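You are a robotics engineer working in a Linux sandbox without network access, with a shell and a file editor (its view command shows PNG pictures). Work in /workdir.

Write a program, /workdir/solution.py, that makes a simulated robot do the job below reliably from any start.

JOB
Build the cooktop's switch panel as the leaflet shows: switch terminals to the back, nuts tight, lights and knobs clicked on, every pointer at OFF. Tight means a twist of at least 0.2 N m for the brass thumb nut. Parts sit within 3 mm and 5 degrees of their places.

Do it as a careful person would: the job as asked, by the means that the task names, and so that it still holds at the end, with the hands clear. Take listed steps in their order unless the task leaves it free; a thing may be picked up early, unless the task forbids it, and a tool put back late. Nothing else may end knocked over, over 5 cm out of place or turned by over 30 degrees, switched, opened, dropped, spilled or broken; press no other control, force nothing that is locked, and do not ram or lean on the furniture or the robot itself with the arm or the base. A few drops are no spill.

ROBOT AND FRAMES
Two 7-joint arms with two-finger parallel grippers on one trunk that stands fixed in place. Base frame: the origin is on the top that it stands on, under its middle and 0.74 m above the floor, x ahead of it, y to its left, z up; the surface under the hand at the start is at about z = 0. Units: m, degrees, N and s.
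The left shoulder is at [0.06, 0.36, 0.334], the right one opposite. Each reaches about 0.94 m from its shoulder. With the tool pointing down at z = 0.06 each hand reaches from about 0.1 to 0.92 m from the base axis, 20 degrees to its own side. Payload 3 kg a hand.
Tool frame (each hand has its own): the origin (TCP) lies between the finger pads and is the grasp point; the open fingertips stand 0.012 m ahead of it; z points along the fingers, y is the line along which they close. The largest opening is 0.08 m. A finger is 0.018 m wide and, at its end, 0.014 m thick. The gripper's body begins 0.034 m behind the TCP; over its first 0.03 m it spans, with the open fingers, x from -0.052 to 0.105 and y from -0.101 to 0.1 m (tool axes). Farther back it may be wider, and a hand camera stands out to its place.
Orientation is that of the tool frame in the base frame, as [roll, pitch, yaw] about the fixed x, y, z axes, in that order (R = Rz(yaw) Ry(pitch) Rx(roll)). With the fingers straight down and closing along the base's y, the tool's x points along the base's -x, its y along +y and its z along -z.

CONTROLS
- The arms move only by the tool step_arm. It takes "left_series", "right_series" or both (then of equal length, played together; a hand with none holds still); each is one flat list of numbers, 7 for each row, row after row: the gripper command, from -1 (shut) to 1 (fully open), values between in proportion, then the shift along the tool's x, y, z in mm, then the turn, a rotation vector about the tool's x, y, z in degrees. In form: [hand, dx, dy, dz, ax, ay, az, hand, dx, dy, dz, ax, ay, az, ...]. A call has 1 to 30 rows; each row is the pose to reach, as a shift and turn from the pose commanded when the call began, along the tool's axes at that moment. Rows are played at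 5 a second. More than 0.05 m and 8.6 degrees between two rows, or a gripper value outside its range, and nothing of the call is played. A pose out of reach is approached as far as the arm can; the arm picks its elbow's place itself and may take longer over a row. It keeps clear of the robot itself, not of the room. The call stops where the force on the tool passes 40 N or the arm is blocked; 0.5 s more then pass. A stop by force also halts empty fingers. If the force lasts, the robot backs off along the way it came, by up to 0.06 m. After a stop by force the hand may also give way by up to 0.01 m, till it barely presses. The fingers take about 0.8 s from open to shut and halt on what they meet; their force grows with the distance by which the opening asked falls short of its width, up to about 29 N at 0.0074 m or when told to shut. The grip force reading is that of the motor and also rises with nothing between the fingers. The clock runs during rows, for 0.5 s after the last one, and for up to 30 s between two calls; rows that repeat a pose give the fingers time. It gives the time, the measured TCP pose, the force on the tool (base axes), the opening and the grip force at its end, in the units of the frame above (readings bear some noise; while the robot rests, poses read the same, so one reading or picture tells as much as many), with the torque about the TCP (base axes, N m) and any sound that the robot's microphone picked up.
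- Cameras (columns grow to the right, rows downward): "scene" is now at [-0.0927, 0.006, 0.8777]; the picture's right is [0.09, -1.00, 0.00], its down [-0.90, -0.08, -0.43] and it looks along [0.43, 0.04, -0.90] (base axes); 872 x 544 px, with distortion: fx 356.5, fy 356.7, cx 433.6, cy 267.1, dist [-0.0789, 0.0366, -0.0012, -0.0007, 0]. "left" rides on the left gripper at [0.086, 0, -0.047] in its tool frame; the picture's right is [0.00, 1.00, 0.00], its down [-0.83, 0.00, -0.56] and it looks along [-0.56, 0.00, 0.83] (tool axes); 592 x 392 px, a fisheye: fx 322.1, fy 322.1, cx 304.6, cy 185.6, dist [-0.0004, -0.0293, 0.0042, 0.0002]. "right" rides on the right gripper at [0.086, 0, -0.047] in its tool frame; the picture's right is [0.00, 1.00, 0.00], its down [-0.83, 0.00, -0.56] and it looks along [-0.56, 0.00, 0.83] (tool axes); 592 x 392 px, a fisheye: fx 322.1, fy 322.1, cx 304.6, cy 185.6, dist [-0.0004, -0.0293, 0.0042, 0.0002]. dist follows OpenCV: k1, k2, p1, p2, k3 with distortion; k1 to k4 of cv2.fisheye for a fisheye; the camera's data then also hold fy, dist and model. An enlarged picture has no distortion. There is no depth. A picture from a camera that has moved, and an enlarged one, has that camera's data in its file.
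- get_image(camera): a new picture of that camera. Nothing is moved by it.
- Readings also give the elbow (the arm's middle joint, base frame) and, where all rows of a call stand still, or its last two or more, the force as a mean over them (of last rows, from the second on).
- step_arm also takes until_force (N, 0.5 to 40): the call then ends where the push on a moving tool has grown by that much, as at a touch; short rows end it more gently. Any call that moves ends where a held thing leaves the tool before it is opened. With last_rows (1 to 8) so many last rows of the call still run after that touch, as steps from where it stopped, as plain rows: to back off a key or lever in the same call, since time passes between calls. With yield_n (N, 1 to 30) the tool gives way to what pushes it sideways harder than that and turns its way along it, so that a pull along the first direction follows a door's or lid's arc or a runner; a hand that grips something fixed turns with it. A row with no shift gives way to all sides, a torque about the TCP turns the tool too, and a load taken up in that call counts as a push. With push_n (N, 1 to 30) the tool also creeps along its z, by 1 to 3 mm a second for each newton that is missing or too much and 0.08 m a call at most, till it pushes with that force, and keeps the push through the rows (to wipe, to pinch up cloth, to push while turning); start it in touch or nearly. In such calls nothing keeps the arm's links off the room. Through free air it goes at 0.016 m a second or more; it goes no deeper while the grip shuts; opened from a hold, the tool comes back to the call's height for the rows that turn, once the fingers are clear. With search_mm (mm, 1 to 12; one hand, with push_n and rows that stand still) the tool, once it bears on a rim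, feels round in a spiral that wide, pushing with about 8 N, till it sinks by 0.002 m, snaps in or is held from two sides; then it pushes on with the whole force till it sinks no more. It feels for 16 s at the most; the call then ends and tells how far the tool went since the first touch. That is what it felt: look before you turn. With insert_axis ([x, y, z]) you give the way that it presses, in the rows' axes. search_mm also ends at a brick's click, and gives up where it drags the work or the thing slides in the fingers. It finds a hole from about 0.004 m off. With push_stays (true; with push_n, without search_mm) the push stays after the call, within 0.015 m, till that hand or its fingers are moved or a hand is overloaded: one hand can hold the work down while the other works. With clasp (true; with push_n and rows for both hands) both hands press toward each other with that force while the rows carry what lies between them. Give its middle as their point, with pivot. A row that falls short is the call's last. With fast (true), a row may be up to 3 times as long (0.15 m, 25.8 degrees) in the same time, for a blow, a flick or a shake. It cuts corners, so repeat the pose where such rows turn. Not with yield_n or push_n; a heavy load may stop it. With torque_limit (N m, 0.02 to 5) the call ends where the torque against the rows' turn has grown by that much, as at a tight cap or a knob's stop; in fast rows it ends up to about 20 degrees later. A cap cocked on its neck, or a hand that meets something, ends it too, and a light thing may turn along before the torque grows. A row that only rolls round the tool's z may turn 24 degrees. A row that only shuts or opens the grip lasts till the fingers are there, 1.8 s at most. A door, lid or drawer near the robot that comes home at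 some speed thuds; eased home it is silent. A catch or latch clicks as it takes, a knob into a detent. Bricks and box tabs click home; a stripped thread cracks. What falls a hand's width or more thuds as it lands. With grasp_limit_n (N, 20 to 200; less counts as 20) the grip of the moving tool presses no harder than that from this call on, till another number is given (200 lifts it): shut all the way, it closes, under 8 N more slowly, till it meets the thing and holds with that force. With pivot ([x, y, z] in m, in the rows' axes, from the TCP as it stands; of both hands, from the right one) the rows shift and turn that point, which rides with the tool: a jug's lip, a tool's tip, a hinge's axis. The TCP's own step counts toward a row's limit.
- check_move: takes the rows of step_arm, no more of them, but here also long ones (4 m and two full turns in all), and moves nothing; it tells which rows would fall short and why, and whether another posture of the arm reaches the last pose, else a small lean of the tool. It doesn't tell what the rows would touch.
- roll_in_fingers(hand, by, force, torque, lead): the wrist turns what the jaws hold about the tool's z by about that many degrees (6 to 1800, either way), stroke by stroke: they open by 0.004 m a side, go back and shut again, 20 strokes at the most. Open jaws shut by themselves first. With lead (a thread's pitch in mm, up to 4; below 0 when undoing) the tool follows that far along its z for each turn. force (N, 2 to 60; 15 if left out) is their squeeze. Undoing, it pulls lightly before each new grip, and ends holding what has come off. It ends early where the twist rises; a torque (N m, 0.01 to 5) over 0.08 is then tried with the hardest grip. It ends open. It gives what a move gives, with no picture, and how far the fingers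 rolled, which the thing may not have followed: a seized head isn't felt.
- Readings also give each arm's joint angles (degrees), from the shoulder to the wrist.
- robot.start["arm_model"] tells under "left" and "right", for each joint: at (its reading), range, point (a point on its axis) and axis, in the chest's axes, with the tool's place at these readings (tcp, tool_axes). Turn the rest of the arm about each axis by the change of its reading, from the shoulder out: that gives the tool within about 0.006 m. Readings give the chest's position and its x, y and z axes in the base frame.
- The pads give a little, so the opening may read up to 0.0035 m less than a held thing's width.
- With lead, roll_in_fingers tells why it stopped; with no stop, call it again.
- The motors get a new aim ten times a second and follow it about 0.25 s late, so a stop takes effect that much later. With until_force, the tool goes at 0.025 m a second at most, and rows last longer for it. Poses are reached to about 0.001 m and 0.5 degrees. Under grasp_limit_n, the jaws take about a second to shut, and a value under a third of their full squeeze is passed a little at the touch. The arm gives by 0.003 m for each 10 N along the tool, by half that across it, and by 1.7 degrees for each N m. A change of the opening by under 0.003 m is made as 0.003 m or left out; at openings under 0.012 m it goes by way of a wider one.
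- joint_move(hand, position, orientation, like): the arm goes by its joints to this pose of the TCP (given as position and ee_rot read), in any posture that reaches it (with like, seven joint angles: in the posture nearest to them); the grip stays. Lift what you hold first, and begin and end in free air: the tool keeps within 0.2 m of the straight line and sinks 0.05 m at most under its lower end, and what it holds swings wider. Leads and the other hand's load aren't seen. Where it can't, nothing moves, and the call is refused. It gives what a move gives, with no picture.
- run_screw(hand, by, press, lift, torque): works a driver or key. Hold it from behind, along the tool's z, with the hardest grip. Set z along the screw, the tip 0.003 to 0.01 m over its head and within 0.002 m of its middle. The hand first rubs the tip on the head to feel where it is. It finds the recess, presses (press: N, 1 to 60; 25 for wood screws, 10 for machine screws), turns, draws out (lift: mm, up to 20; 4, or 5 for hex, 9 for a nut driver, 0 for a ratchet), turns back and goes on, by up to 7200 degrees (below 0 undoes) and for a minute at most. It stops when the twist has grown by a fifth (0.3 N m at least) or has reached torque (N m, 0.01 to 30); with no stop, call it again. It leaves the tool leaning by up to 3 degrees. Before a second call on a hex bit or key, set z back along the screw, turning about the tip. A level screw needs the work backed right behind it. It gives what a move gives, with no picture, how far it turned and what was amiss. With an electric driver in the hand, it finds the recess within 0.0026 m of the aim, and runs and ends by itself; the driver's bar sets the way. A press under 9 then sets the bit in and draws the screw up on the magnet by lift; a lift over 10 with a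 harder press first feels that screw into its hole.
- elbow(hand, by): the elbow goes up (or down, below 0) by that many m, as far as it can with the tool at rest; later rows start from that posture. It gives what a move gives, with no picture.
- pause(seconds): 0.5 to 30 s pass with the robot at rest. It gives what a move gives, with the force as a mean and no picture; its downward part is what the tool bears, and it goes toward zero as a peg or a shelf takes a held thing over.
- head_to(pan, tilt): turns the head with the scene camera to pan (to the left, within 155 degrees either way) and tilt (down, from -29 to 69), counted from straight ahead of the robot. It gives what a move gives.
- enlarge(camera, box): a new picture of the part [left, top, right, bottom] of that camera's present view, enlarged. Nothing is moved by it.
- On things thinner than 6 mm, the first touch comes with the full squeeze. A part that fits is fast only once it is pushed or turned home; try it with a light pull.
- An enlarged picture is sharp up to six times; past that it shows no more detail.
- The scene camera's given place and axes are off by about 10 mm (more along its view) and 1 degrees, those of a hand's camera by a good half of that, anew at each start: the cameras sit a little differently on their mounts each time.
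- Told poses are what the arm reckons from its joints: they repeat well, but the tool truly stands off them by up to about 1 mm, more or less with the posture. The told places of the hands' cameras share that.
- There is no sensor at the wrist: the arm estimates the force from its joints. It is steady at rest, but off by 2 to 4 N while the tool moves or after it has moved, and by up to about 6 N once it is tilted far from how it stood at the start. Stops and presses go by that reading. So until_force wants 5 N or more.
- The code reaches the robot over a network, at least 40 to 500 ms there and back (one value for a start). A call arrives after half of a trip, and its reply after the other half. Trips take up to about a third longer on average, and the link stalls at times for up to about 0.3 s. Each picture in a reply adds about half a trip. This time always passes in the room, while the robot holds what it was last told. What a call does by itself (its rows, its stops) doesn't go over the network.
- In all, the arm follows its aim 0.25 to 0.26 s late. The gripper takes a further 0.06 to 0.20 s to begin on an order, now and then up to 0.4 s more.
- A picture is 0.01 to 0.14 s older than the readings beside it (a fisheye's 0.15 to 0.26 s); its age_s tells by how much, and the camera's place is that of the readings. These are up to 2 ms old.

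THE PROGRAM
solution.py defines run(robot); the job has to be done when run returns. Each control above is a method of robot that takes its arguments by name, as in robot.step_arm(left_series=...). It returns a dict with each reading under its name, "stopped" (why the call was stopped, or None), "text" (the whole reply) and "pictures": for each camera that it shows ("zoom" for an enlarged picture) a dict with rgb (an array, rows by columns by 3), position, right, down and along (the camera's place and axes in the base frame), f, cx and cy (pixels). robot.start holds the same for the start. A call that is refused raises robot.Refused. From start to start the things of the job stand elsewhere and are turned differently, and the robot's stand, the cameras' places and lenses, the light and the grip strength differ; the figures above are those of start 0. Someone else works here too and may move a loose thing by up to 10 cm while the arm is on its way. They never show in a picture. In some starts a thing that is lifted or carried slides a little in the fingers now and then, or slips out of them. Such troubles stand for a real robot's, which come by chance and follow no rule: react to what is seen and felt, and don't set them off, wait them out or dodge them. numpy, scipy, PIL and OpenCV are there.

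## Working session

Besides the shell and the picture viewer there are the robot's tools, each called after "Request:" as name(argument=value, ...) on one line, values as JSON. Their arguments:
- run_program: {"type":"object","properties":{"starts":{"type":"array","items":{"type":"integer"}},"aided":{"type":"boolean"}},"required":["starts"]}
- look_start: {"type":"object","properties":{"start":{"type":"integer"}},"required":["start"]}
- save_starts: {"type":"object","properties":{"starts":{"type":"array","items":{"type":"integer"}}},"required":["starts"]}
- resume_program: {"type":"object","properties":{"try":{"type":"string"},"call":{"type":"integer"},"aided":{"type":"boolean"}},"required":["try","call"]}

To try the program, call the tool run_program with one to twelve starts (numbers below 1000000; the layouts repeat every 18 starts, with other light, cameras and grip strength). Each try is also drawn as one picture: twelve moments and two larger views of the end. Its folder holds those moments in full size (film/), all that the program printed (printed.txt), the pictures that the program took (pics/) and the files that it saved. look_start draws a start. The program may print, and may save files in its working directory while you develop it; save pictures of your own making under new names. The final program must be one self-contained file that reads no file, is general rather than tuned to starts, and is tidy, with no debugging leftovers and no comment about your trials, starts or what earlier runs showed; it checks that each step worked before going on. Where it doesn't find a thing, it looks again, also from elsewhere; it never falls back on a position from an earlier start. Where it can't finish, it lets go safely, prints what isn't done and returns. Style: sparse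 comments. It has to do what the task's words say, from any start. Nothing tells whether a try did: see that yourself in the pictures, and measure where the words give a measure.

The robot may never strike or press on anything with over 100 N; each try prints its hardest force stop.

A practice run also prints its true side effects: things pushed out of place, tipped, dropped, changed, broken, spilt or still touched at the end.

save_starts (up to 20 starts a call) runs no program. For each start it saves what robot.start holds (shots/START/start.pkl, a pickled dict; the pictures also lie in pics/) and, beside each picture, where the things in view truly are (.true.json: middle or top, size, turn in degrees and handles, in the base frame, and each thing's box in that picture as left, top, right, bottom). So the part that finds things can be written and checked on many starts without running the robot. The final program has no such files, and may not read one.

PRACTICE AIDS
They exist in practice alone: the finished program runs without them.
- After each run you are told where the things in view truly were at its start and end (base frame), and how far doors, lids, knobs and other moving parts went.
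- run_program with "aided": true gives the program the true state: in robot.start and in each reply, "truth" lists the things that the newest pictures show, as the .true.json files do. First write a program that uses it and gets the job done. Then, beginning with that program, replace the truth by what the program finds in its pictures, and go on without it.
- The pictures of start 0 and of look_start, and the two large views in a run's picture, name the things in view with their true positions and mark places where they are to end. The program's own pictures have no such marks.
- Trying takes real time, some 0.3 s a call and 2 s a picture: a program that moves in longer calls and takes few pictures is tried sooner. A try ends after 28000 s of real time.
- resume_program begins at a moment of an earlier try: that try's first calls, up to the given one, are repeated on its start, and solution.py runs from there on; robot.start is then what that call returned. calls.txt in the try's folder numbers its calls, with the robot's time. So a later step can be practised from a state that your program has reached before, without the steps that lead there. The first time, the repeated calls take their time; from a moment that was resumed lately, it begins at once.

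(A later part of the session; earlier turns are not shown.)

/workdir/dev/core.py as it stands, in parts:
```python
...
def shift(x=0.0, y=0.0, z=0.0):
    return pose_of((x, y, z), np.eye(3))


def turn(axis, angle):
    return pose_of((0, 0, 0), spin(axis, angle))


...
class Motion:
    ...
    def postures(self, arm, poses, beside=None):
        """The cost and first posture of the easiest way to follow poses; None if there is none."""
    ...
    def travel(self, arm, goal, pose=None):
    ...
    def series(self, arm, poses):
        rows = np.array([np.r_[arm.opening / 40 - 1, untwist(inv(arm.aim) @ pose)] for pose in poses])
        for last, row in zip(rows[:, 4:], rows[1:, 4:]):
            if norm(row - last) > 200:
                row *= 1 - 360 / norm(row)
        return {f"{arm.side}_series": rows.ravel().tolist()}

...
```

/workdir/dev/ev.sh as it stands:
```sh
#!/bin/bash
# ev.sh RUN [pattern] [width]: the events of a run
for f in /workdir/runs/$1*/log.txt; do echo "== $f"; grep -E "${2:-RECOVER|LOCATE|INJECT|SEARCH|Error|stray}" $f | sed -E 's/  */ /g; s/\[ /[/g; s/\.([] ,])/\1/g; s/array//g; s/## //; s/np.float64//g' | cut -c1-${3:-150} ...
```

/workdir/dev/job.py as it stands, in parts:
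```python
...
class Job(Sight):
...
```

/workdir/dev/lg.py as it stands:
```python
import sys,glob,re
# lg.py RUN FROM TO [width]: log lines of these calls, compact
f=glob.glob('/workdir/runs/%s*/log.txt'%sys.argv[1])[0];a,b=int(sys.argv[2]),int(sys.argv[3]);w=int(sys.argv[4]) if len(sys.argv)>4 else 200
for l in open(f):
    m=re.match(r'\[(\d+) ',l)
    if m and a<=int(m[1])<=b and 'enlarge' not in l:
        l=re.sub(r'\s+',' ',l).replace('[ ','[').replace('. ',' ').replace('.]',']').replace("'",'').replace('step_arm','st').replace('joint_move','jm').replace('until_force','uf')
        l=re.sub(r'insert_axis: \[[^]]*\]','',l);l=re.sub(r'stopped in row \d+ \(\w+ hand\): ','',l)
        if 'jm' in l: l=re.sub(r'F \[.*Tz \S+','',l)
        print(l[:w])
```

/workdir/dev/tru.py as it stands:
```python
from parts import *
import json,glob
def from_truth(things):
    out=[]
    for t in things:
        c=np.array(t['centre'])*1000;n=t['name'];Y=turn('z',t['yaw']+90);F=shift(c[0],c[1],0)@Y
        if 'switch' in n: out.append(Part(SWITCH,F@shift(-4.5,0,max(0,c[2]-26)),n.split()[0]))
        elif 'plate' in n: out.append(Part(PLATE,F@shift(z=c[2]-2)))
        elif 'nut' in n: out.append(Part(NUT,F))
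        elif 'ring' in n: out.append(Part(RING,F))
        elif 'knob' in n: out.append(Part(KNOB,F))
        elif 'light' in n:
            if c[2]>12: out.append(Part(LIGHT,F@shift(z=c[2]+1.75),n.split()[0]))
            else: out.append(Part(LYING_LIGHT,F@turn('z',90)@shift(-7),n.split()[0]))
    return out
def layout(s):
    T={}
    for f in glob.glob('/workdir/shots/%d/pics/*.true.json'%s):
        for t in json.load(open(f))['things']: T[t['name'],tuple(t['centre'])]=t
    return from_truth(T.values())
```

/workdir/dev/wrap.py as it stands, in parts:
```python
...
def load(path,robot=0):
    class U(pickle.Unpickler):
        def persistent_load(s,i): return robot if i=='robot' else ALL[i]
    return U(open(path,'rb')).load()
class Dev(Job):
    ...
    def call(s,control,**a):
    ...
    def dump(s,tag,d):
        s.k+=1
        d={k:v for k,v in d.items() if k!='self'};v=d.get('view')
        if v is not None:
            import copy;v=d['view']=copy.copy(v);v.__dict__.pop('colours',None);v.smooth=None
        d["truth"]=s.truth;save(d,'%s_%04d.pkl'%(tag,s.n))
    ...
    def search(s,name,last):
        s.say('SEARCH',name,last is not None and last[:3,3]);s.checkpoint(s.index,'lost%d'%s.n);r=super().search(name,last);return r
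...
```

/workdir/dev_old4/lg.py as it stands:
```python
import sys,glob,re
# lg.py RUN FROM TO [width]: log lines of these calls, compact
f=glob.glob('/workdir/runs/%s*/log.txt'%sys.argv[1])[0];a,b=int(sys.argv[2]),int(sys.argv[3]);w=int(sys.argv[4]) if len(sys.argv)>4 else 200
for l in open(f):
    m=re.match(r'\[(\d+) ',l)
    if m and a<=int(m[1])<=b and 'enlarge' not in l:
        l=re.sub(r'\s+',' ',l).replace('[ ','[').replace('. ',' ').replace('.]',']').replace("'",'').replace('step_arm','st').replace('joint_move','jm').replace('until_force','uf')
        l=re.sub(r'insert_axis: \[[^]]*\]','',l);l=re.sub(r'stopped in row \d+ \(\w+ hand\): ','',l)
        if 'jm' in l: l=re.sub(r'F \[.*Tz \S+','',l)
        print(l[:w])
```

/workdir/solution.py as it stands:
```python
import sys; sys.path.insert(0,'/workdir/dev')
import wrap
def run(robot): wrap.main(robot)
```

Request:
run_program(starts=[0,8], aided=true)

```text
start 0: the program ran to its end; ended at 1146 s after 540 calls; force stops 1, the hardest at 42 N; side effects: none; picture: runs/039_start0/film.png
truly, at the start (base frame, m): brown burner switch middle [0.207, 0.241, 0.026], turned -116.0 degrees; white burner switch middle [0.246, 0.351, 0.026], turned 112.0 degrees; brown burner switch middle [0.382, 0.298, 0.026], turned -73.0 degrees; white burner switch middle [0.397, 0.392, 0.026], turned -135.0 degrees; dial plate middle [0.408, 0.057, 0.018], turned -92.0 degrees; dial ring middle [0.226, -0.22, 0.005], turned -76.0 degrees; dial ring middle [0.263, -0.414, 0.005], turned 158.0 degrees; dial ring middle [0.15, -0.053, 0.005], turned -158.0 degrees; dial ring middle [0.385, -0.439, 0.005], turned -59.0 degrees; brass thumb nut middle [0.24, -0.295, 0.008], turned 20.0 degrees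; brass thumb nut middle [0.336, -0.224, 0.008], turned 157.0 degrees; red pilot light middle [0.509, 0.352, 0.007], turned -89.0 degrees; orange pilot light middle [0.504, 0.239, 0.006], turned 20.0 degrees; burner knob middle [0.448, -0.207, 0.012], turned -97.0 degrees; burner knob middle [0.391, -0.324, 0.012], turned -101.0 degrees; burner knob middle [0.486, -0.088, 0.012], turned 73.0 degrees
truly, at the end (base frame, m): brown burner switch middle [0.308, 0.002, 0.041], turned -90.0 degrees; white burner switch middle [0.308, -0.063, 0.041], turned -90.0 degrees; brown burner switch middle [0.308, 0.135, 0.041], turned -90.0 degrees; white burner switch middle [0.308, 0.069, 0.041], turned -90.0 degrees; dial plate middle [0.303, 0.036, 0.043], turned -90.0 degrees; dial ring middle [0.303, 0.068, 0.049], turned -16.0 degrees; dial ring middle [0.303, -0.063, 0.049], turned 129.0 degrees; dial ring middle [0.304, 0.134, 0.049], turned -39.0 degrees; dial ring middle [0.303, 0.002, 0.049], turned 60.0 degrees; brass thumb nut middle [0.303, -0.117, 0.052], turned 10.0 degrees; brass thumb nut middle [0.303, 0.187, 0.052], turned 161.0 degrees; red pilot light middle [0.319, 0.102, 0.043], turned 22.0 degrees; orange pilot light middle [0.32, -0.03, 0.043], turned -54.0 degrees; burner knob middle [0.303, 0.135, 0.066], turned -90.0 degrees; burner knob middle [0.303, 0.069, 0.066], turned -90.0 degrees; burner knob middle [0.303, 0.002, 0.066], turned -90.0 degrees
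Trying again: the orange light at -66 mm slid on its way in.
Trying again: the orange light at -66 mm slid on its way in.
done at 1146.3 []

start 8: the program ran to its end; ended at 2150 s after 841 calls; force stops 1, the hardest at 42 N; side effects: none; picture: runs/039_start8/film.png
truly, at the start (base frame, m): brown burner switch middle [0.169, -0.105, 0.026], turned -104.0 degrees; white burner switch middle [0.25, 0.005, 0.026], turned 178.0 degrees; brown burner switch middle [0.381, 0.023, 0.026], turned -82.0 degrees; white burner switch middle [0.253, 0.101, 0.026], turned -88.0 degrees; dial plate middle [0.443, -0.272, 0.018], turned -98.0 degrees; dial ring middle [0.178, -0.319, 0.005], turned -111.0 degrees; dial ring middle [0.479, -0.557, 0.005], turned -49.0 degrees; dial ring middle [0.146, -0.68, 0.005], turned 92.0 degrees; brass thumb nut middle [0.272, -0.69, 0.008], turned -109.0 degrees; brass thumb nut middle [0.456, -0.739, 0.008], turned -107.0 degrees; red pilot light middle [0.529, 0.092, 0.006], turned -22.0 degrees; orange pilot light middle [0.507, -0.022, 0.007], turned 9.0 degrees; burner knob middle [0.409, -0.525, 0.012], turned -58.0 degrees; burner knob middle [0.565, -0.503, 0.012], turned -122.0 degrees; burner knob middle [0.659, -0.494, 0.012], turned 71.0 degrees; burner knob middle [0.396, -0.674, 0.012], turned -91.0 degrees
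truly, at the end (base frame, m): brown burner switch middle [0.307, -0.297, 0.041], turned -90.0 degrees; white burner switch middle [0.308, -0.363, 0.041], turned -90.0 degrees; brown burner switch middle [0.308, -0.166, 0.041], turned -90.0 degrees; white burner switch middle [0.308, -0.232, 0.041], turned -90.0 degrees; dial plate middle [0.303, -0.264, 0.043], turned -90.0 degrees; dial ring middle [0.178, -0.319, 0.005], turned -111.0 degrees; dial ring middle [0.304, -0.166, 0.049], turned -4.0 degrees; dial ring middle [0.302, -0.297, 0.049], turned -15.0 degrees; dial ring middle [0.303, -0.233, 0.049], turned -44.0 degrees; brass thumb nut middle [0.303, -0.417, 0.052], turned 150.0 degrees; brass thumb nut middle [0.303, -0.113, 0.052], turned 44.0 degrees; red pilot light middle [0.319, -0.198, 0.043], turned 55.0 degrees; orange pilot light middle [0.32, -0.33, 0.043], turned -21.0 degrees; burner knob middle [0.409, -0.525, 0.012], turned -58.0 degrees; burner knob middle [0.565, -0.503, 0.012], turned -122.0 degrees; burner knob middle [0.659, -0.494, 0.012], turned 71.0 degrees
A look failed: no clear way for the right arm.
A look failed: no clear way for the right arm.
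A look failed: no clear way for the right arm.
A look failed: no clear way for the right arm.
Trying again: the left arm would fall short.
Trying again: the left arm would fall short.
Trying again: the left arm would fall short.
Trying again: the left arm would fall short.
Trying again: the brown switch at -33 mm did not go in.
Trying again: the brown switch at -33 mm did not go in.
Trying again: the right arm does not get to the seat of the white switch at -99 mm.
Trying again: the right arm does not get to the seat of the white switch at -99 mm.
Trying again: the right arm does not get to the seat of the white switch at -99 mm.
Trying again: a part slipped out of the fingers.
Trying again: the red light at +66 mm slid on its way in.
Trying again: the right arm does not get to the seat of the red light at +66 mm.
Trying again: the right arm does not get to the seat of the red light at +66 mm.
Trying again: a part slipped out of the fingers.
Trying again: the ring sits askew in the fingers.
Trying again: no way was found to take the ring.
Trying again: no way was found to take the ring.
Trying again: no way was found to take the ring.
Trying again: no way was found to take the ring.
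Trying again: no way was found to take the ring.
Trying again: no way was found to take the ring.
Trying again: no way was found to take the ring.
FAILED 12 LookupError('too many troubles')
done at 2149.8 []
```

```bash
cd /workdir; ls runs | tail -4; ls runs/039_start0 | head -50 | tr '\n' ' '; dev/ev.sh 039 'RECOVER|LOCATE|SEARCH|Error|PICK|CHECKP|DROP|REFUSED' 130
```

```text
038_start12
038_start8
039_start0
039_start8
calls.txt film film.png load_0060.pkl load_0064.pkl load_0080.pkl load_0084.pkl load_0105.pkl load_0109.pkl load_0126.pkl load_0132.pkl load_0148.pkl load_0152.pkl load_0169.pkl load_0174.pkl load_0212.pkl load_0216.pkl load_0266.pkl load_0272.pkl load_0275.pkl load_0325.pkl load_0331.pkl load_0334.pkl load_0338.pkl load_0341.pkl load_0345.pkl load_0348.pkl load_0372.pkl load_0376.pkl load_0393.pkl load_0397.pkl load_0416.pkl load_0421.pkl load_0438.pkl load_0443.pkl load_0459.pkl load_0463.pkl load_0480.pkl load_0484.pkl load_0501.pkl load_0507.pkl load_0525.pkl load_0529.pkl log.txt pics printed.txt seat_0070.pkl seat_0090.pkl seat_0115.pkl seat_0138.pkl == /workdir/runs/039_start0/log.txt
[51 92s] CHECKPOINT 0 call 51 08:23:14
[51 92s] PICK brown switch left [376.63 297.31] cost 13 
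[71 119s] CHECKPOINT 1 call 71 08:23:49
[71 119s] PICK white switch left [393.76 396.57] cost 11 
[91 148s] CHECKPOINT 2 call 91 08:24:26
[91 148s] PICK brown switch right [203.2 242.48] cost 41 
[116 192s] CHECKPOINT 3 call 116 08:25:14
[116 192s] PICK white switch right [250.21 352.33] cost 52 
[139 227s] CHECKPOINT 4 call 139 08:26:04
[139 227s] PICK plate right [406.12 58.49] cost 57 
[159 254s] CHECKPOINT 5 call 159 08:26:42
[159 254s] PICK nut right [335.31 -218.19] cost 19 
[197 461s] CHECKPOINT 6 call 197 08:31:42
[197 461s] PICK nut left [242.53 -295.01] cost 32 
[239 682s] CHECKPOINT 7 call 239 08:36:41
[239 682s] PICK red light left [509.76 345.28] cost 4 ('staging', ([502.98, 435.41]), 'tilt 0')
[255 706s] PICK red light left [502.98 435.41] cost 53 
[294 770s] CHECKPOINT 8 call 294 08:38:36
[294 770s] PICK orange light left [507.9 233.68] cost 29 ('staging', ([502.98, 435.41]), 'tilt 0')
[314 807s] PICK orange light left [502.98 435.41] cost 53 
[334 834s] RECOVER the orange light at -66 mm slid on its way in
[341 841s] RECOVER the orange light at -66 mm slid on its way in
[363 873s] CHECKPOINT 9 call 363 08:40:55
[363 873s] PICK ring left [152 -49.99] cost 9 
[383 902s] CHECKPOINT 10 call 383 08:41:35
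[383 902s] PICK ring left [227 -219.75] cost 8 
[404 937s] CHECKPOINT 11 call 404 08:42:20
[404 937s] PICK ring right [382.83 -427.61] cost 34 
[428 978s] CHECKPOINT 12 call 428 08:43:15
[428 978s] PICK ring right [262.42 -413.48] cost 84 
[450 1013s] CHECKPOINT 13 call 450 08:44:02
[450 1013s] PICK knob right [447.83 -207.03] cost 8 
[471 1044s] CHECKPOINT 14 call 471 08:44:56
[471 1044s] PICK knob right [390.17 -323.63] cost 9 
[492 1076s] CHECKPOINT 15 call 492 08:45:45
[492 1076s] PICK knob right [485.83 -87.57] cost 6 
[515 1109s] CHECKPOINT 16 call 515 08:46:28
[515 1109s] PICK knob right [545.68 -225.53] cost 6 
[537 1139s] CHECKPOINT 17 call 537 08:47:11
[537 1139s] RECOVER None
== /workdir/runs/039_start8/log.txt
[24 33s] REFUSED joint_move was refused: it found no way there; nothing moved [269.45 -323.7 202.11] [75 36 -0 87 -12 55 -98] [([2
[25 35s] REFUSED joint_move was refused: it found no way there; nothing moved [269.45 -323.7 202.11] [75 36 -0 87 -12 55 -98] [([2
[26 36s] REFUSED joint_move was refused: it found no way there; nothing moved [269.45 -323.7 202.11] [75 36 -0 87 -12 55 -98] [([2
[27 38s] REFUSED joint_move was refused: it found no way there; nothing moved [269.45 -323.7 202.11] [75 36 -0 87 -12 55 -98] [([2
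[33 45s] PICK ring left [177.15 -319.31] cost 91 ('staging', ([462.76, 134.48]), 'tilt 0')
[41 96s] RECOVER the left arm would fall short
[41 96s] PICK ring left [177.15 -319.31] cost 90 ('staging', ([462.76, 134.48]), 'tilt 0')
[43 127s] RECOVER the left arm would fall short
[43 127s] PICK ring left [177.15 -319.31] cost 94 ('staging', ([462.76, 134.48]), 'tilt 0')
[45 159s] RECOVER the left arm would fall short
[45 159s] PICK ring left [177.15 -319.31] cost 95 ('staging', ([462.76, 134.48]), 'tilt 0')
[48 192s] RECOVER the left arm would fall short
[49 194s] CHECKPOINT 0 call 49 08:27:22
[49 194s] PICK brown switch left [376.66 22.07] cost 8 
[72 225s] CHECKPOINT 1 call 72 08:28:05
[72 225s] PICK white switch left [248.31 100.66] cost 16 
[94 255s] CHECKPOINT 2 call 94 08:28:46
[94 255s] PICK brown switch left [164.64 -104 ] cost 9 
[122 333s] RECOVER the brown switch at -33 mm did not go in
[131 370s] RECOVER the brown switch at -33 mm did not go in
[144 392s] CHECKPOINT 3 call 144 08:32:39
[144 392s] PICK white switch right [170.31 -12.14] cost 158 
[178 446s] RECOVER the right arm does not get to the seat of the white switch at -99 mm
[180 448s] RECOVER the right arm does not get to the seat of the white switch at -99 mm
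[180 448s] RECOVER the right arm does not get to the seat of the white switch at -99 mm
[187 466s] PICK white switch right [182.74 95.46] cost 41 
[200 478s] DROP a part slipped out of the fingers None None [([203.4, 906.3, 312.4]), ([378.1, 90.4, 45 ])]
[200 478s] RECOVER a part slipped out of the fingers
[202 485s] SEARCH white switch [378.29 90.52 20 ]
[203 486s] CHECKPOINT 3 call 203 08:34:35
[210 496s] LOCATE white switch [382 93 18] 3 0.92 (([337, 87, -0]), 'tilt 0') 15s []
[210 496s] PICK white switch right [336.94 87.66] cost 31 
[231 540s] CHECKPOINT 4 call 231 08:35:54
[231 540s] PICK plate left [442.36 -272.5 ] cost 36 
[258 586s] CHECKPOINT 5 call 258 08:36:53
[258 586s] PICK nut right [454.95 -738.52] cost 29 
[304 822s] CHECKPOINT 6 call 304 08:42:53
[304 822s] PICK nut right [270.9 -689.03] cost 11 
[320 838s] REFUSED joint_move was refused: it found no way there; nothing moved [475.24 -378.32 143.63] [59 14 -66 140 -145 -11 -1
[321 841s] REFUSED joint_move was refused: it found no way there; nothing moved [475.24 -378.32 143.63] [59 14 -66 140 -145 -11 -1
[361 1082s] CHECKPOINT 7 call 361 08:49:05
[361 1082s] PICK red light right [533.49 97.43] cost 12 ('staging', ([302.73, 56.28]), 'tilt 0')
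[377 1110s] PICK red light right [302.73 56.28] cost 61 
[395 1133s] RECOVER the red light at +66 mm slid on its way in
[396 1135s] RECOVER the right arm does not get to the seat of the red light at +66 mm
[396 1135s] RECOVER the right arm does not get to the seat of the red light at +66 mm
[403 1150s] PICK red light right [302.73 56.28] cost 53 
[435 1195s] CHECKPOINT 8 call 435 08:51:31
[435 1195s] PICK orange light right [513.99 -21.82] cost 7 ('staging', ([302.73, 56.28]), 'tilt 0')
[450 1220s] PICK orange light right [302.73 56.28] cost 63 
[485 1278s] CHECKPOINT 9 call 485 08:53:05
[485 1278s] PICK ring right [478.38 -557.4 ] cost 28 
[485 1278s] REFUSED joint_move was refused: it found no way there; nothing moved [198.37 -876.41 518.28] [-75 -12 0 108 0 72 0] [(
[485 1278s] REFUSED joint_move was refused: it found no way there; nothing moved [186.26 -889.9 485.81] [-35 -11 -40 108 1 72 -0] 
[486 1281s] REFUSED joint_move was refused: it found no way there; nothing moved [186.26 -889.9 485.81] [-35 -11 -40 108 1 72 -0] 
[487 1282s] REFUSED joint_move was refused: it found no way there; nothing moved [186.26 -889.9 485.81] [-35 -11 -40 108 1 72 -0] 
[488 1283s] REFUSED joint_move was refused: it found no way there; nothing moved [198.37 -876.41 518.28] [-75 -12 0 108 0 72 0] [(
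[488 1283s] REFUSED joint_move was refused: it found no way there; nothing moved [190.02 -880.57 512.64] [-50 -13 -24 108 -1 72 1]
[488 1283s] REFUSED joint_move was refused: it found no way there; nothing moved [187.49 -884.84 501.69] [-38 -13 -36 108 -2 72 1]
[489 1284s] REFUSED joint_move was refused: it found no way there; nothing moved [190.02 -880.57 512.64] [-50 -13 -24 108 -1 72 1]
[490 1286s] REFUSED joint_move was refused: it found no way there; nothing moved [198.37 -876.41 518.28] [-75 -12 0 108 0 72 0] [(
[490 1286s] REFUSED joint_move was refused: it found no way there; nothing moved [192.94 -873.55 528.95] [-51 -14 -22 108 -4 72 3]
[491 1287s] REFUSED joint_move was refused: it found no way there; nothing moved [198.37 -876.41 518.28] [-75 -12 0 108 0 72 0] [(
[508 1310s] DROP a part slipped out of the fingers None None [([199.5, 876.5, 518.2]), ([494.7, -412.6, 42.3])]
[508 1310s] RECOVER a part slipped out of the fingers
[510 1316s] SEARCH ring [494.72 -412.57 28.2 ]
[511 1317s] CHECKPOINT 9 call 511 08:53:44
[519 1328s] LOCATE ring [495 -413 13] 3 0.91 (([489, -455, 0]), 'tilt 1') 5s []
[535 1370s] LOCATE ring [324 -320 10] 2 0.00 False 0s []
[535 1370s] REFUSED joint_move was refused: it found no way there; nothing moved [293.76 -368.46 151.83] [80 46 -8 79 -3 46 46] [(
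[536 1373s] REFUSED joint_move was refused: it found no way there; nothing moved [293.76 -368.46 151.83] [80 46 -8 79 -3 46 46] [(
[537 1374s] REFUSED joint_move was refused: it found no way there; nothing moved [293.76 -368.46 151.83] [80 46 -8 79 -3 46 46] [(
[538 1376s] REFUSED joint_move was refused: it found no way there; nothing moved [293.76 -368.46 151.83] [80 46 -8 79 -3 46 46] [(
[548 1397s] LOCATE ring [320 -384 10] 2 0.00 False 0s []
[560 1423s] LOCATE ring [320 -242 10] 3 0.00 False 0s []
[583 1464s] LOCATE ring [287 -159 10] 3 0.00 False 0s []
[589 1475s] LOCATE ring [69 1 10] 3 0.00 False 13s []
[599 1511s] LOCATE ring [652 -854 10] 3 0.00 False 0s []
[608 1540s] LOCATE ring [145 -679 10] 3 0.91 (([146, -680, 8]), 'tilt 179') 3s []
[614 1551s] LOCATE ring [124 -491 10] 2 0.00 False 9s []
[614 1551s] PICK ring right [489.31 -455.97] cost 7 
[634 1591s] CHECKPOINT 10 call 634 08:58:39
[634 1591s] PICK ring right [145.64 -681.62] cost 15 
[652 1622s] RECOVER the ring sits askew in the fingers
[660 1644s] SEARCH ring [262.42 -765.44 0 ]
[661 1645s] CHECKPOINT 10 call 661 08:59:51
[669 1659s] LOCATE ring [262 -765 2] 3 1.01 (([264, -766, -0]), 'tilt 0') 5s []
[669 1659s] PICK ring right [263.84 -765.91] cost 7 
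[692 1707s] CHECKPOINT 11 call 692 09:01:28
[692 1707s] PICK ring right [124.92 -492.15] cost 85 ('staging', ([262.42, -765.44]), 'tilt 0')
[710 1766s] PICK ring right [262.42 -765.44] cost 9 
[728 1786s] REFUSED joint_move was refused: it found no way there; nothing moved [491.38 -584.24 188.33] [-55 4 40 145 89 -5 -6] [
[730 1790s] REFUSED joint_move was refused: it found no way there; nothing moved [303.94 -297.23 108.1 ] [-45 13 68 154 149 -25 -8
[743 1815s] CHECKPOINT 12 call 743 09:04:58
[743 1815s] RECOVER no way was found to take the ring
[743 1815s] SEARCH ring [177 -319.26 0 ]
[744 1837s] CHECKPOINT 12 call 744 09:05:35
[755 1860s] LOCATE ring [177 -319 2] 3 0.86 (([179, -318, 4]), 'tilt 6') 5s []
[755 1860s] RECOVER no way was found to take the ring
[755 1860s] SEARCH ring [179.08 -318.65 0 ]
[756 1886s] CHECKPOINT 12 call 756 09:06:39
[767 1913s] LOCATE ring [179 -319 2] 2 0.98 (([178, -320, 1]), 'tilt 0') 3s []
[767 1913s] RECOVER no way was found to take the ring
[767 1913s] SEARCH ring [177.61 -319.71 0 ]
[768 1939s] CHECKPOINT 12 call 768 09:07:44
[779 1963s] LOCATE ring [178 -320 2] 2 0.94 (([177, -320, -1]), 'tilt 3') 3s []
[779 1963s] RECOVER no way was found to take the ring
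[779 1963s] SEARCH ring [176.84 -320.33 0 ]
[780 1989s] CHECKPOINT 12 call 780 09:08:46
[791 2015s] LOCATE ring [177 -320 2] 2 0.95 (([177, -320, -0]), 'tilt 0') 3s []
[791 2015s] RECOVER no way was found to take the ring
[791 2015s] SEARCH ring [177.5 -319.99 0 ]
[792 2041s] CHECKPOINT 12 call 792 09:09:48
[803 2067s] LOCATE ring [178 -320 2] 2 0.95 (([177, -320, 0]), 'tilt 1') 3s []
[803 2067s] RECOVER no way was found to take the ring
[803 2067s] SEARCH ring [177.39 -320.04 0 ]
[804 2092s] CHECKPOINT 12 call 804 09:10:50
[815 2117s] LOCATE ring [177 -320 2] 2 0.96 (([177, -320, 0]), 'tilt 1') 3s []
 if s.troubles>6: raise LookupError('too many troubles')
LookupError: too many troubles
[815 2117s] RECOVER None
```

View /workdir/runs/039_start0/film.png

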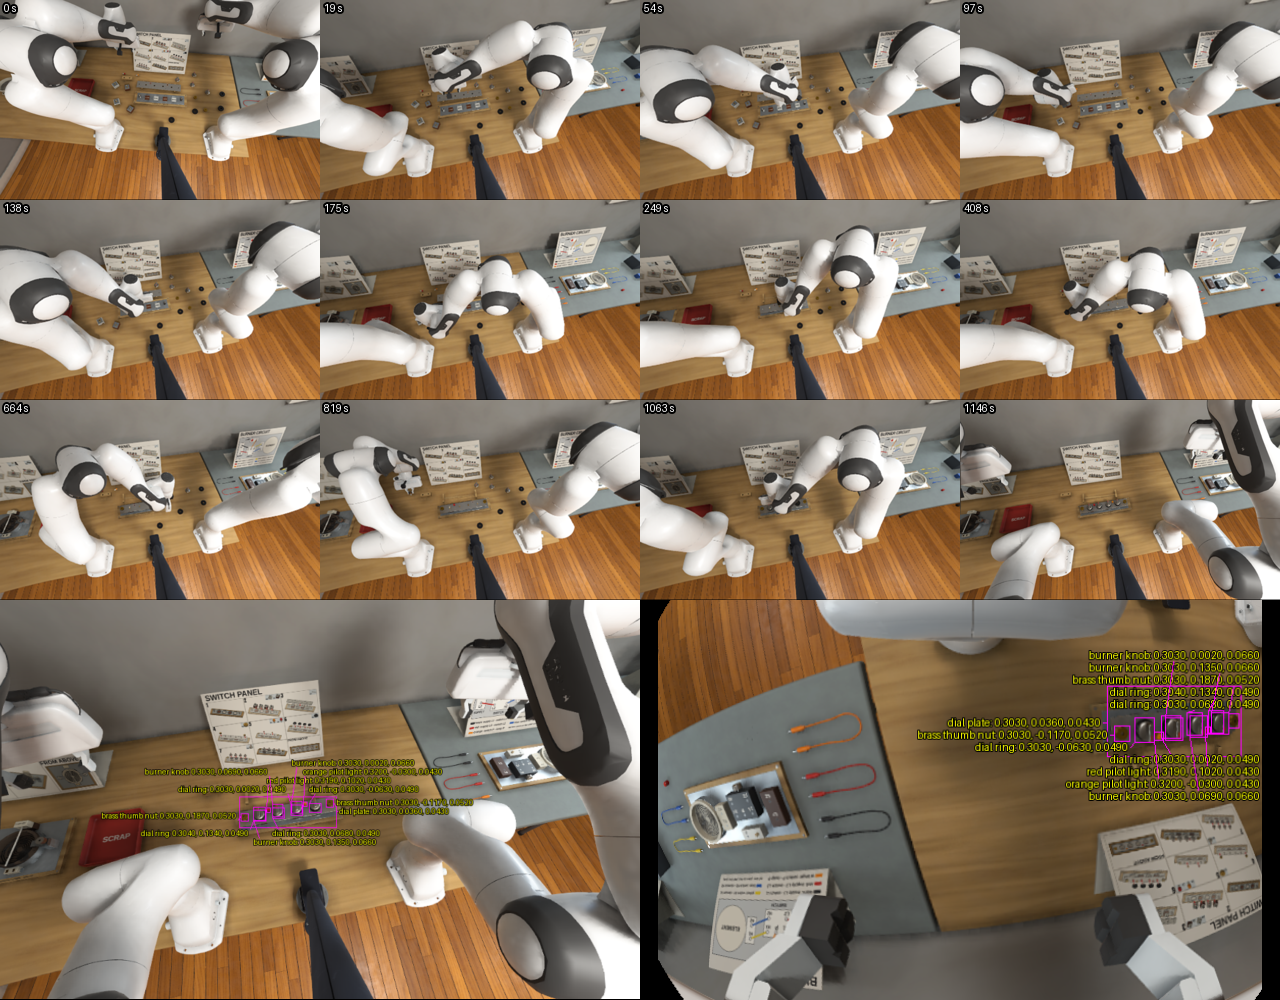

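```bash
cd /workdir
python dev/lg.py 039_start8 1 49 260
```

```text
[1 3s] jm l [200.7 385.3 544.9] gap 79.9  J[-10 -62 -0 132 0 120 0] 
[2 5s] jm r [200.8 -384.4 545.4] gap 79.9  J[-10 -62 0 132 -0 120 0] 
[3 6s] head_to {pan: -10, tilt: 62} 
[4 6s] get_image {camera: scene} 
[12 12s] jm r [191.2 -905.9 403.1] gap 79.9  J[15 -12 -90 108 -0 72 0] 
[13 15s] jm l [457 145.5 536.3] gap 79.9  J[27 -11 -0 99 2 102 10] 
[14 17s] jm l [348.8 -286.6 281.1] gap 79.9  J[64 39 1 67 3 83 20] 
[15 17s] get_image {camera: left} 
[17 20s] jm l [337.4 -206.5 202.3] gap 79.9  J[59 25 3 103 9 57 57] 
[19 22s] jm l [316.5 -309.9 123.5] gap 79.9  J[75 42 -9 89 21 47 99] 
[21 30s] jm l [303 -232.2 202.1] gap 79.9  J[25 28 45 113 -24 39 -188] 
[23 33s] jm l [288.9 -194 123.2] gap 79.9  J[73 24 -5 123 -5 24 -152] 
[24 33s] REFUSED jm was refused: it found no way there; nothing moved [269.45 -323.7 202.11] [75 36 -0 87 -12 55 -98] [array([288.9, -194 , 123.2]), array([191.4, -905.8, 403 ])] 
[25 35s] jm l [280.9 -268.3 158.8] gap 79.9  J[72 30 -1 105 -9 40 -124] 
[25 35s] REFUSED jm was refused: it found no way there; nothing moved [269.45 -323.7 202.11] [75 36 -0 87 -12 55 -98] [array([280.9, -268.3, 158.8]), array([191.3, -905.9, 403 ])] 
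[26 36s] jm l [276.5 -298.3 179.7] gap 79.9  J[74 33 -1 96 -10 48 -112] 
[26 36s] REFUSED jm was refused: it found no way there; nothing moved [269.45 -323.7 202.11] [75 36 -0 87 -12 55 -98] [array([276.5, -298.3, 179.7]), array([191.3, -905.8, 403 ])] 
[27 38s] jm l [272.9 -311.6 191.5] gap 79.9  J[73 34 1 92 -12 51 -105] 
[27 38s] REFUSED jm was refused: it found no way there; nothing moved [269.45 -323.7 202.11] [75 36 -0 87 -12 55 -98] [array([272.9, -311.6, 191.5]), array([191.4, -905.8, 403 ])] 
[28 40s] st l [269.3 -323.6 203 ] gap 79.9 F [-0.5 1.7 -0.3] Tz -0.13 
[30 43s] jm l [289.6 -279.1 123.3] gap 79.9  J[71 39 2 92 -13 54 -55] 
[32 45s] jm l [303.2 -240.2 202.2] gap 79.9  J[75 30 -8 94 0 65 -21] 
[33 45s] ## CAL left [1.78 0.85 -3.94 0.01 -0.7 -0.15] [302.61 -265.46 0 0 0 -0.02] 
[33 45s] ## NOTE | plate [442 -272 16] -8 sc0.90 | knob [565 -504 0] -33 sc0.69 | holder [463 15 0] 180 sc0.63 | orange light [514 -22 0] -169 sc0.58 | knob [408 -525 0] 29 sc0.55 
[33 45s] ## NOTE | ring [177 -319 0] 0 sc0.81 | white switch [251 8 0] -92 sc0.66 | brown switch [165 -104 0] -15 sc0.56 
[33 45s] ## NOTE | white switch [250 8 0] -92 sc0.78 | red light [533 97 0] -121 sc0.72 | holder [464 15 0] -0 sc0.64 | white switch [248 101 0] 2 sc0.64 | brown switch [377 22 0] 8 sc0.57 | orange light [514 -22 0] -169 sc0.58 
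[33 45s] ## NOTE | white switch [248 101 0] 2 sc0.67 | white switch [250 8 0] -92 sc0.78 | brown switch [165 -104 0] -15 sc0.56 | brown switch [377 22 0] 8 sc0.57 
[33 45s] ## NOTE | nut [455 -739 0] 0 sc0.97 | nut [271 -689 0] 0 sc0.92 | ring [478 -557 0] 0 sc0.86 | knob [565 -504 0] -33 sc0.70 | knob [659 -495 0] 161 sc0.66 | knob [395 -674 0] -4 sc0.66 | knob [408 -525 0] 30 sc0.58 
[33 45s] ## NOTE | nut [271 -689 0] 0 sc0.92 | knob [395 -674 0] -4 sc0.66 | knob [408 -525 0] 30 sc0.58 
[33 45s] ## PICK ring left [177.15 -319.31] cost 91 (staging, array([462.76, 134.48]), tilt 0) 
[34 79s] jm l [671.7 399 374.3] gap 79.9  J[1 9 -5 101 0 69 -11] 
[35 82s] jm l [198 876.4 518.4] gap 79.9  J[-75 -12 0 108 -0 72 0] 
[36 85s] jm r [198.6 -876.8 518.2] gap 79.9  J[-75 -12 0 108 0 72 -0] 
[37 89s] jm r [192.6 -906.4 393.4] gap 79.9  J[18 -13 -92 108 -1 72 1] 
[38 92s] jm l [628.2 319.8 448.1] gap 79.9  J[-21 2 25 98 2 81 -45] 
[39 94s] jm l [573.8 -42.8 287.8] gap 79.9  J[15 23 24 96 0 64 -71] 
[40 96s] jm l [250.9 -295.1 103.3] gap 79.9  J[53 43 21 94 1 47 -97] 
[41 96s] check_move left hand would fall short: row 1, 2 (row 1: the arm would meet the robots body; short by 0.014 m and 0.0 degrees; no clear posture reaches the last pose from here; it does with the tool turned by [-13.0, 8.0, 3.0] degrees about the base ax
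[41 96s] ## RECOVER the left arm would fall short 
[41 96s] ## PICK ring left [177.15 -319.31] cost 90 (staging, array([462.76, 134.48]), tilt 0) 
[42 127s] jm l [251.3 -294.4 103 ] gap 79.9  J[65 41 7 94 15 48 -105] 
[43 127s] check_move left hand would fall short: row 1, 2 (row 1: the arm would meet the robots body; short by 0.014 m and 0.0 degrees; no clear posture reaches the last pose from here; it does with the tool turned by [-13.0, 8.0, 3.0] degrees about the base a
[43 127s] ## RECOVER the left arm would fall short 
[43 127s] ## PICK ring left [177.15 -319.31] cost 94 (staging, array([462.76, 134.48]), tilt 0) 
[44 159s] jm l [251.3 -294.5 102.8] gap 79.9  J[78 41 -9 93 28 50 -112] 
[45 159s] check_move left hand would fall short: row 1, 2 (row 1: the arm would meet the other arm; short by 0.023 m and 0.0 degrees; no clear posture reaches the last pose from here; it does with the tool turned by [-13.0, 8.0, 3.0] degrees about the base axe
[45 159s] ## RECOVER the left arm would fall short 
[45 159s] ## PICK ring left [177.15 -319.31] cost 95 (staging, array([462.76, 134.48]), tilt 0) 
[46 191s] jm l [402.9 -311.7 306.4] gap 79.9  J[45 33 21 82 -3 54 -94] 
[47 192s] jm l [250.7 -295.1 102 ] gap 79.9  J[39 49 38 94 -18 48 -86] 
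[48 192s] check_move left hand would fall short: row 1, 2 (row 1: the arm would meet the robots body; short by 0.014 m and 0.0 degrees; no clear posture reaches the last pose from here; it does with the tool turned by [-13.0, 8.0, 3.0] degrees about the base a
[48 192s] ## RECOVER the left arm would fall short 
[49 194s] pause {seconds: 0.5} 
[49 194s] ## CHECKPOINT 0 call 49 08:27:22 
[49 194s] ## PICK brown switch left [376.66 22.07] cost 8 
```

```bash
cd /workdir; grep -h "check_move" runs/039_start8/log.txt | cut -c1-330 | sed -n '1p;5,12p'; grep -n "check_move" runs/039_start8/calls.txt | head -3 | cut -c1-600; cat dev/t_guard3.py | head -40; ls runs/*/*.pkl | grep -v -E "load_|seat_|state_|exam_" | head -20
cd dev; cat > /tmp/a.py <<E
import sys;sys.path.insert(0,'/workdir/dev')
from wrap import *
S=load('/workdir/runs/039_start8/state_00.pkl')
for w in S['barred']:
    print(w.arm.side,w.cost,w.joints.round());print(w.poses[-1].round(2))
E
python /tmp/a.py | head -12
```

```text
[41 96s] check_move left hand would fall short: row 1, 2 (row 1: the arm would meet the robot's body; short by 0.014 m and 0.0 degrees; no clear posture reaches the last pose from here; it does with the tool turned by [-13.0, 8.0, 3.0] degrees about the base axes)
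[112 281s] check_move left hand would fall short: row 13, 14, 15, 16, 17, 18, 19, 20, 21, 22, 23, 24, 25 (row 13: the arm would meet the robot's body; short by 0.019 m and 2.0 degrees; another posture of the arm reaches the last pose)
[316 835s] check_move right hand would fall short: row 25 (row 25: joint 4 at its end (1 is at the shoulder); short by 0.025 m and 0.0 degrees; another posture of the arm reaches the last pose)
[317 835s] check_move right hand would fall short: row 14, 15, 16, 17, 18, 19, 20, 21 (row 14: the arm would meet the robot's body; short by 0.017 m and 15.0 degrees; another posture of the arm reaches the last pose)
[318 835s] check_move right hand would fall short: row 23 (row 23: joint 4 at its end (1 is at the shoulder); short by 0.025 m and 0.0 degrees; another posture of the arm reaches the last pose)
[319 835s] check_move right hand would fall short: row 11, 12, 13, 14, 15, 16, 17, 18, 19, 20, 21 (row 11: the arm would meet the robot's body; short by 0.003 m and 2.0 degrees; another posture of the arm reaches the last pose)
[723 1781s] check_move right hand would fall short: row 19, 23 (row 19: joint 4 at its end (1 is at the shoulder); short by 0.004 m and 0.0 degrees; another posture of the arm reaches the last pose)
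[724 1781s] check_move right hand would fall short: row 17, 18, 19, 20, 21, 22 (row 17: the arm would meet the robot's body; short by 0.004 m and 2.0 degrees; another posture of the arm reaches the last pose)
[725 1781s] check_move right hand would fall short: row 11, 12, 13, 14, 15, 16, 17, 18, 19, 20 (row 11: joint 4 at its end (1 is at the shoulder); short by 0.006 m and 1.0 degrees; another posture of the arm reaches the last pose)
41:41 96.2 s check_move
43:43 127.6 s check_move
45:45 159.0 s check_move
from t_guard import *
j=Job(R(0));B=BODY
def group(b):
    l=int(b[0])
    if l==0: return 0 if b[1]==0 else 1
    if l<7: return l+1
    return 8 if b[3]==-122 else 9 if b[3]==-68 else 10 if b[3]==-57 else 12 if b[3]==0 else 11
G=np.array([group(b) for b in B]);names='base baseback l1 l2 l3 l4 l5 l6 flange body back cam finger'.split()
ex=np.array([20,6,0,9,8,8,0,8,8,8,-12,8,8])[G]
def worst(a,ra,ga,b,rb,gb):
    d=norm(a[:,None]-b,axis=2)-ra[:,None]-rb;i,k=np.unravel_index(d.argmin(),d.shape);return '%4.0f %s/%s'%(d.min(),names[ga[i]],gb[k] if isinstance(gb[k],str) else names[gb[k]]),d.min()
seen=set();acc=[]
for f in sorted(glob.glob('/workdir/runs/032*/log.txt')):
    cur={s:np.array(pickle.load(open('/workdir/shots/0/start.pkl','rb'))[n+'_joint angles']) for s,n in(('l','left'),('r','right'))}
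    for l in open(f):
        m=re.search(r'joint_move (\w) .*J\[(.*)\]',l)
        def ev(s,q):
            arm=j.arms[s=='r'];o=j.other(arm);at=arm.balls(q);ob=o.balls(cur['l' if s=='r' else 'r']);L=B[:,0];r=B[:,4]+ex
            return [worst(at[L>=5],r[L>=5],G[L>=5],at[L<=2],r[L<=2],G[L<=2]),worst(at[L>=2],r[L>=2],G[L>=2],ob,r,G),worst(at[L>=2],B[L>=2,4],G[L>=2],POLE[:,1:4],POLE[:,4],['pole']*30+['foot']*2+['brk']*5)]
        if m: cur[m[1]]=np.array(m[2].split(),float);acc.append([e[1] for e in ev(m[1],cur[m[1]])]);continue
        m=re.search(r'REFUSED.*moved \[(.*?)\] \[(.*?)\]',l)
        if m:
            p,q=np.array(m[1].split(),float),np.array(m[2].split(),float);s='lr'[int(norm(j.arms[1].tool(q)[:3,3]-p)<20)]
            key=(f,s,tuple((q/12).round()))
            if key not in seen and abs(q-cur[s]).max()<25: seen.add(key);print(f[-14:-8],s,p.round(),q,*[e[0] for e in ev(s,q)],sep=' | ')
print(np.sort(acc,0)[:12].T)
print('-----')
rows=[]
for f in sorted(glob.glob('/workdir/runs/03[02]*/log.txt')):
    cur={s:np.zeros(7) for s in 'lr'}
    for l in open(f):
        m=re.search(r'joint_move (\w) .*J\[(.*)\]',l);ok=1
        if m: s=m[1];q=cur[s]=np.array(m[2].split(),float)
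        else:
            m=re.search(r'REFUSED.*moved \[(.*?)\] \[(.*?)\]',l);ok=0
            if not m: continue
            p,q=np.array(m[1].split(),float),np.array(m[2].split(),float);s='lr'[int(norm(j.arms[1].tool(q)[:3,3]-p)<20)]
            if abs(q-cur[s]).max()>25: continue
        at=j.arms[s=='r'].balls(q);d=norm(at-np.c_[0*at[:,:2],np.clip(at[:,2],0,334)],axis=1)-B[:,4];i=d.argmin()
        if d[i]<60: rows.append((round(d[i]/2)*2,ok,names[G[i]],round(at[i,2],-1)))
runs/003_start0/a0.pkl
runs/003_start0/a1.pkl
runs/003_start0/a1z.pkl
runs/003_start0/a2.pkl
runs/003_start0/a2z.pkl
runs/003_start0/a3.pkl
runs/003_start0/a3z.pkl
runs/004_start13/r20.pkl
runs/004_start13/r25.pkl
runs/005_start13/h.pkl
runs/005_start13/s.pkl
runs/006_start0/L0.pkl
runs/006_start0/L1.pkl
runs/006_start0/L2.pkl
runs/006_start0/L3.pkl
runs/006_start0/L4.pkl
runs/006_start0/L5.pkl
runs/006_start0/L6.pkl
runs/006_start0/L7.pkl
runs/006_start0/L8.pkl
right 40.878604792512405 [  8. -43.  -0. 164.   8.  65.  49.]
[[  -0.7     0.71   -0.12  335.76]
 [   0.7     0.71    0.12 -298.61]
 [   0.17    0.     -0.98  280.9 ]
 [   0.      0.      0.      1.  ]]
right 19.88538447579247 [ 24. -35.  -8. 158.  -1.  66.  19.]
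[[  -0.98    0.     -0.17  349.49]
 [   0.      1.      0.   -265.46]
 [   0.17    0.     -0.98  280.9 ]
 [   0.      0.      0.      1.  ]]
right 22.816590109006196 [ 18. -36.   8. 158.   1.  66. -21.]
[[  -0.7    -0.71   -0.12  335.76]
```

```bash
cd /workdir; cat > dev/x_guard.py <<'E'
import sys,re,pickle;sys.path.insert(0,'/workdir/dev')
from wrap import *
def run(robot):
    j=Job(robot);L,R=j.arms;rnd=np.random.default_rng(1);out=[]
    for first,th0 in((18,20),(50,55),(-10,-15)):
        j.travel(L,STOWED);j.travel(R,np.r_[first,-12,-75-first,PARKED[3:]])
        for yaw0 in (0,90,180,270):
            p=shift(*R.shoulder[:2])@turn('z',th0)@shift(300,0,150)@turn('z',yaw0)@DOWN
            w=j.postures(L,[p])
            if not w: continue
            try: j.travel(L,w[1],p)
            except Trouble as e: print(e);continue
            for k in range(45):
                th=th0+rnd.uniform(-20,20);yaw=yaw0+rnd.uniform(-45,45)
                if yaw0 in(0,180) and k%2: yaw=yaw0+rnd.uniform(-15,15)
                lean=rnd.uniform(-35,58);z=rnd.choice([14,14,26,45,100]);L.opening=rnd.choice([50,80])
                f=lambda r:shift(*R.shoulder[:2])@turn('z',th)@shift(r,0,z)@turn('z',yaw)@DOWN@turn('y',lean)
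                rs=[300]+list(np.linspace(250,82,29))
                t=j.call('check_move',**j.series(L,[f(r) for r in rs]))['text']
                m=re.search(r'\(row (\d+): (.*?); short by (\S+) m and (\S+) deg',t)
                if m: out.append(dict(first=first,th=th,yaw=yaw,lean=lean,z=z,op=L.opening,row=int(m[1]),r=rs[int(m[1])-1],why=m[2],d=float(m[3])*1000,a=float(m[4]),RJ=R.joints,LJ=L.joints,text=t))
            L.opening=80
    pickle.dump(out,open('guard.pkl','wb'));print(len(out))
E
printf "import sys; sys.path.insert(0,'/workdir/dev')\nfrom x_guard import run\n" > solution.py
```

```text
(no output)
```

Request:
run_program(starts=[8], aided=true)

```text
start 8: the program ran to its end; ended at 114 s after 379 calls; force stops 0; side effects: none; picture: runs/040_start8/film.png
truly, at the start (base frame, m): brown burner switch middle [0.169, -0.105, 0.026], turned -104.0 degrees; white burner switch middle [0.25, 0.005, 0.026], turned 178.0 degrees; brown burner switch middle [0.381, 0.023, 0.026], turned -82.0 degrees; white burner switch middle [0.253, 0.101, 0.026], turned -88.0 degrees; dial plate middle [0.443, -0.272, 0.018], turned -98.0 degrees; dial ring middle [0.178, -0.319, 0.005], turned -111.0 degrees; dial ring middle [0.479, -0.557, 0.005], turned -49.0 degrees; dial ring middle [0.146, -0.68, 0.005], turned 92.0 degrees; brass thumb nut middle [0.272, -0.69, 0.008], turned -109.0 degrees; brass thumb nut middle [0.456, -0.739, 0.008], turned -107.0 degrees; red pilot light middle [0.529, 0.092, 0.006], turned -22.0 degrees; orange pilot light middle [0.507, -0.022, 0.007], turned 9.0 degrees; burner knob middle [0.409, -0.525, 0.012], turned -58.0 degrees; burner knob middle [0.565, -0.503, 0.012], turned -122.0 degrees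; burner knob middle [0.659, -0.494, 0.012], turned 71.0 degrees; burner knob middle [0.396, -0.674, 0.012], turned -91.0 degrees
truly, at the end (base frame, m): brown burner switch middle [0.169, -0.105, 0.026], turned -104.0 degrees; white burner switch middle [0.25, 0.005, 0.026], turned 178.0 degrees; brown burner switch middle [0.381, 0.023, 0.026], turned -82.0 degrees; white burner switch middle [0.253, 0.101, 0.026], turned -88.0 degrees; dial plate middle [0.443, -0.272, 0.018], turned -98.0 degrees; dial ring middle [0.178, -0.319, 0.005], turned -111.0 degrees; dial ring middle [0.479, -0.557, 0.005], turned -49.0 degrees; dial ring middle [0.146, -0.68, 0.005], turned 92.0 degrees; brass thumb nut middle [0.272, -0.69, 0.008], turned -109.0 degrees; brass thumb nut middle [0.456, -0.739, 0.008], turned -107.0 degrees; red pilot light middle [0.529, 0.092, 0.006], turned -22.0 degrees; orange pilot light middle [0.507, -0.022, 0.007], turned 9.0 degrees; burner knob middle [0.409, -0.525, 0.012], turned -58.0 degrees; burner knob middle [0.565, -0.503, 0.012], turned -122.0 degrees; burner knob middle [0.659, -0.494, 0.012], turned 71.0 degrees; burner knob middle [0.396, -0.674, 0.012], turned -91.0 degrees
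360
```

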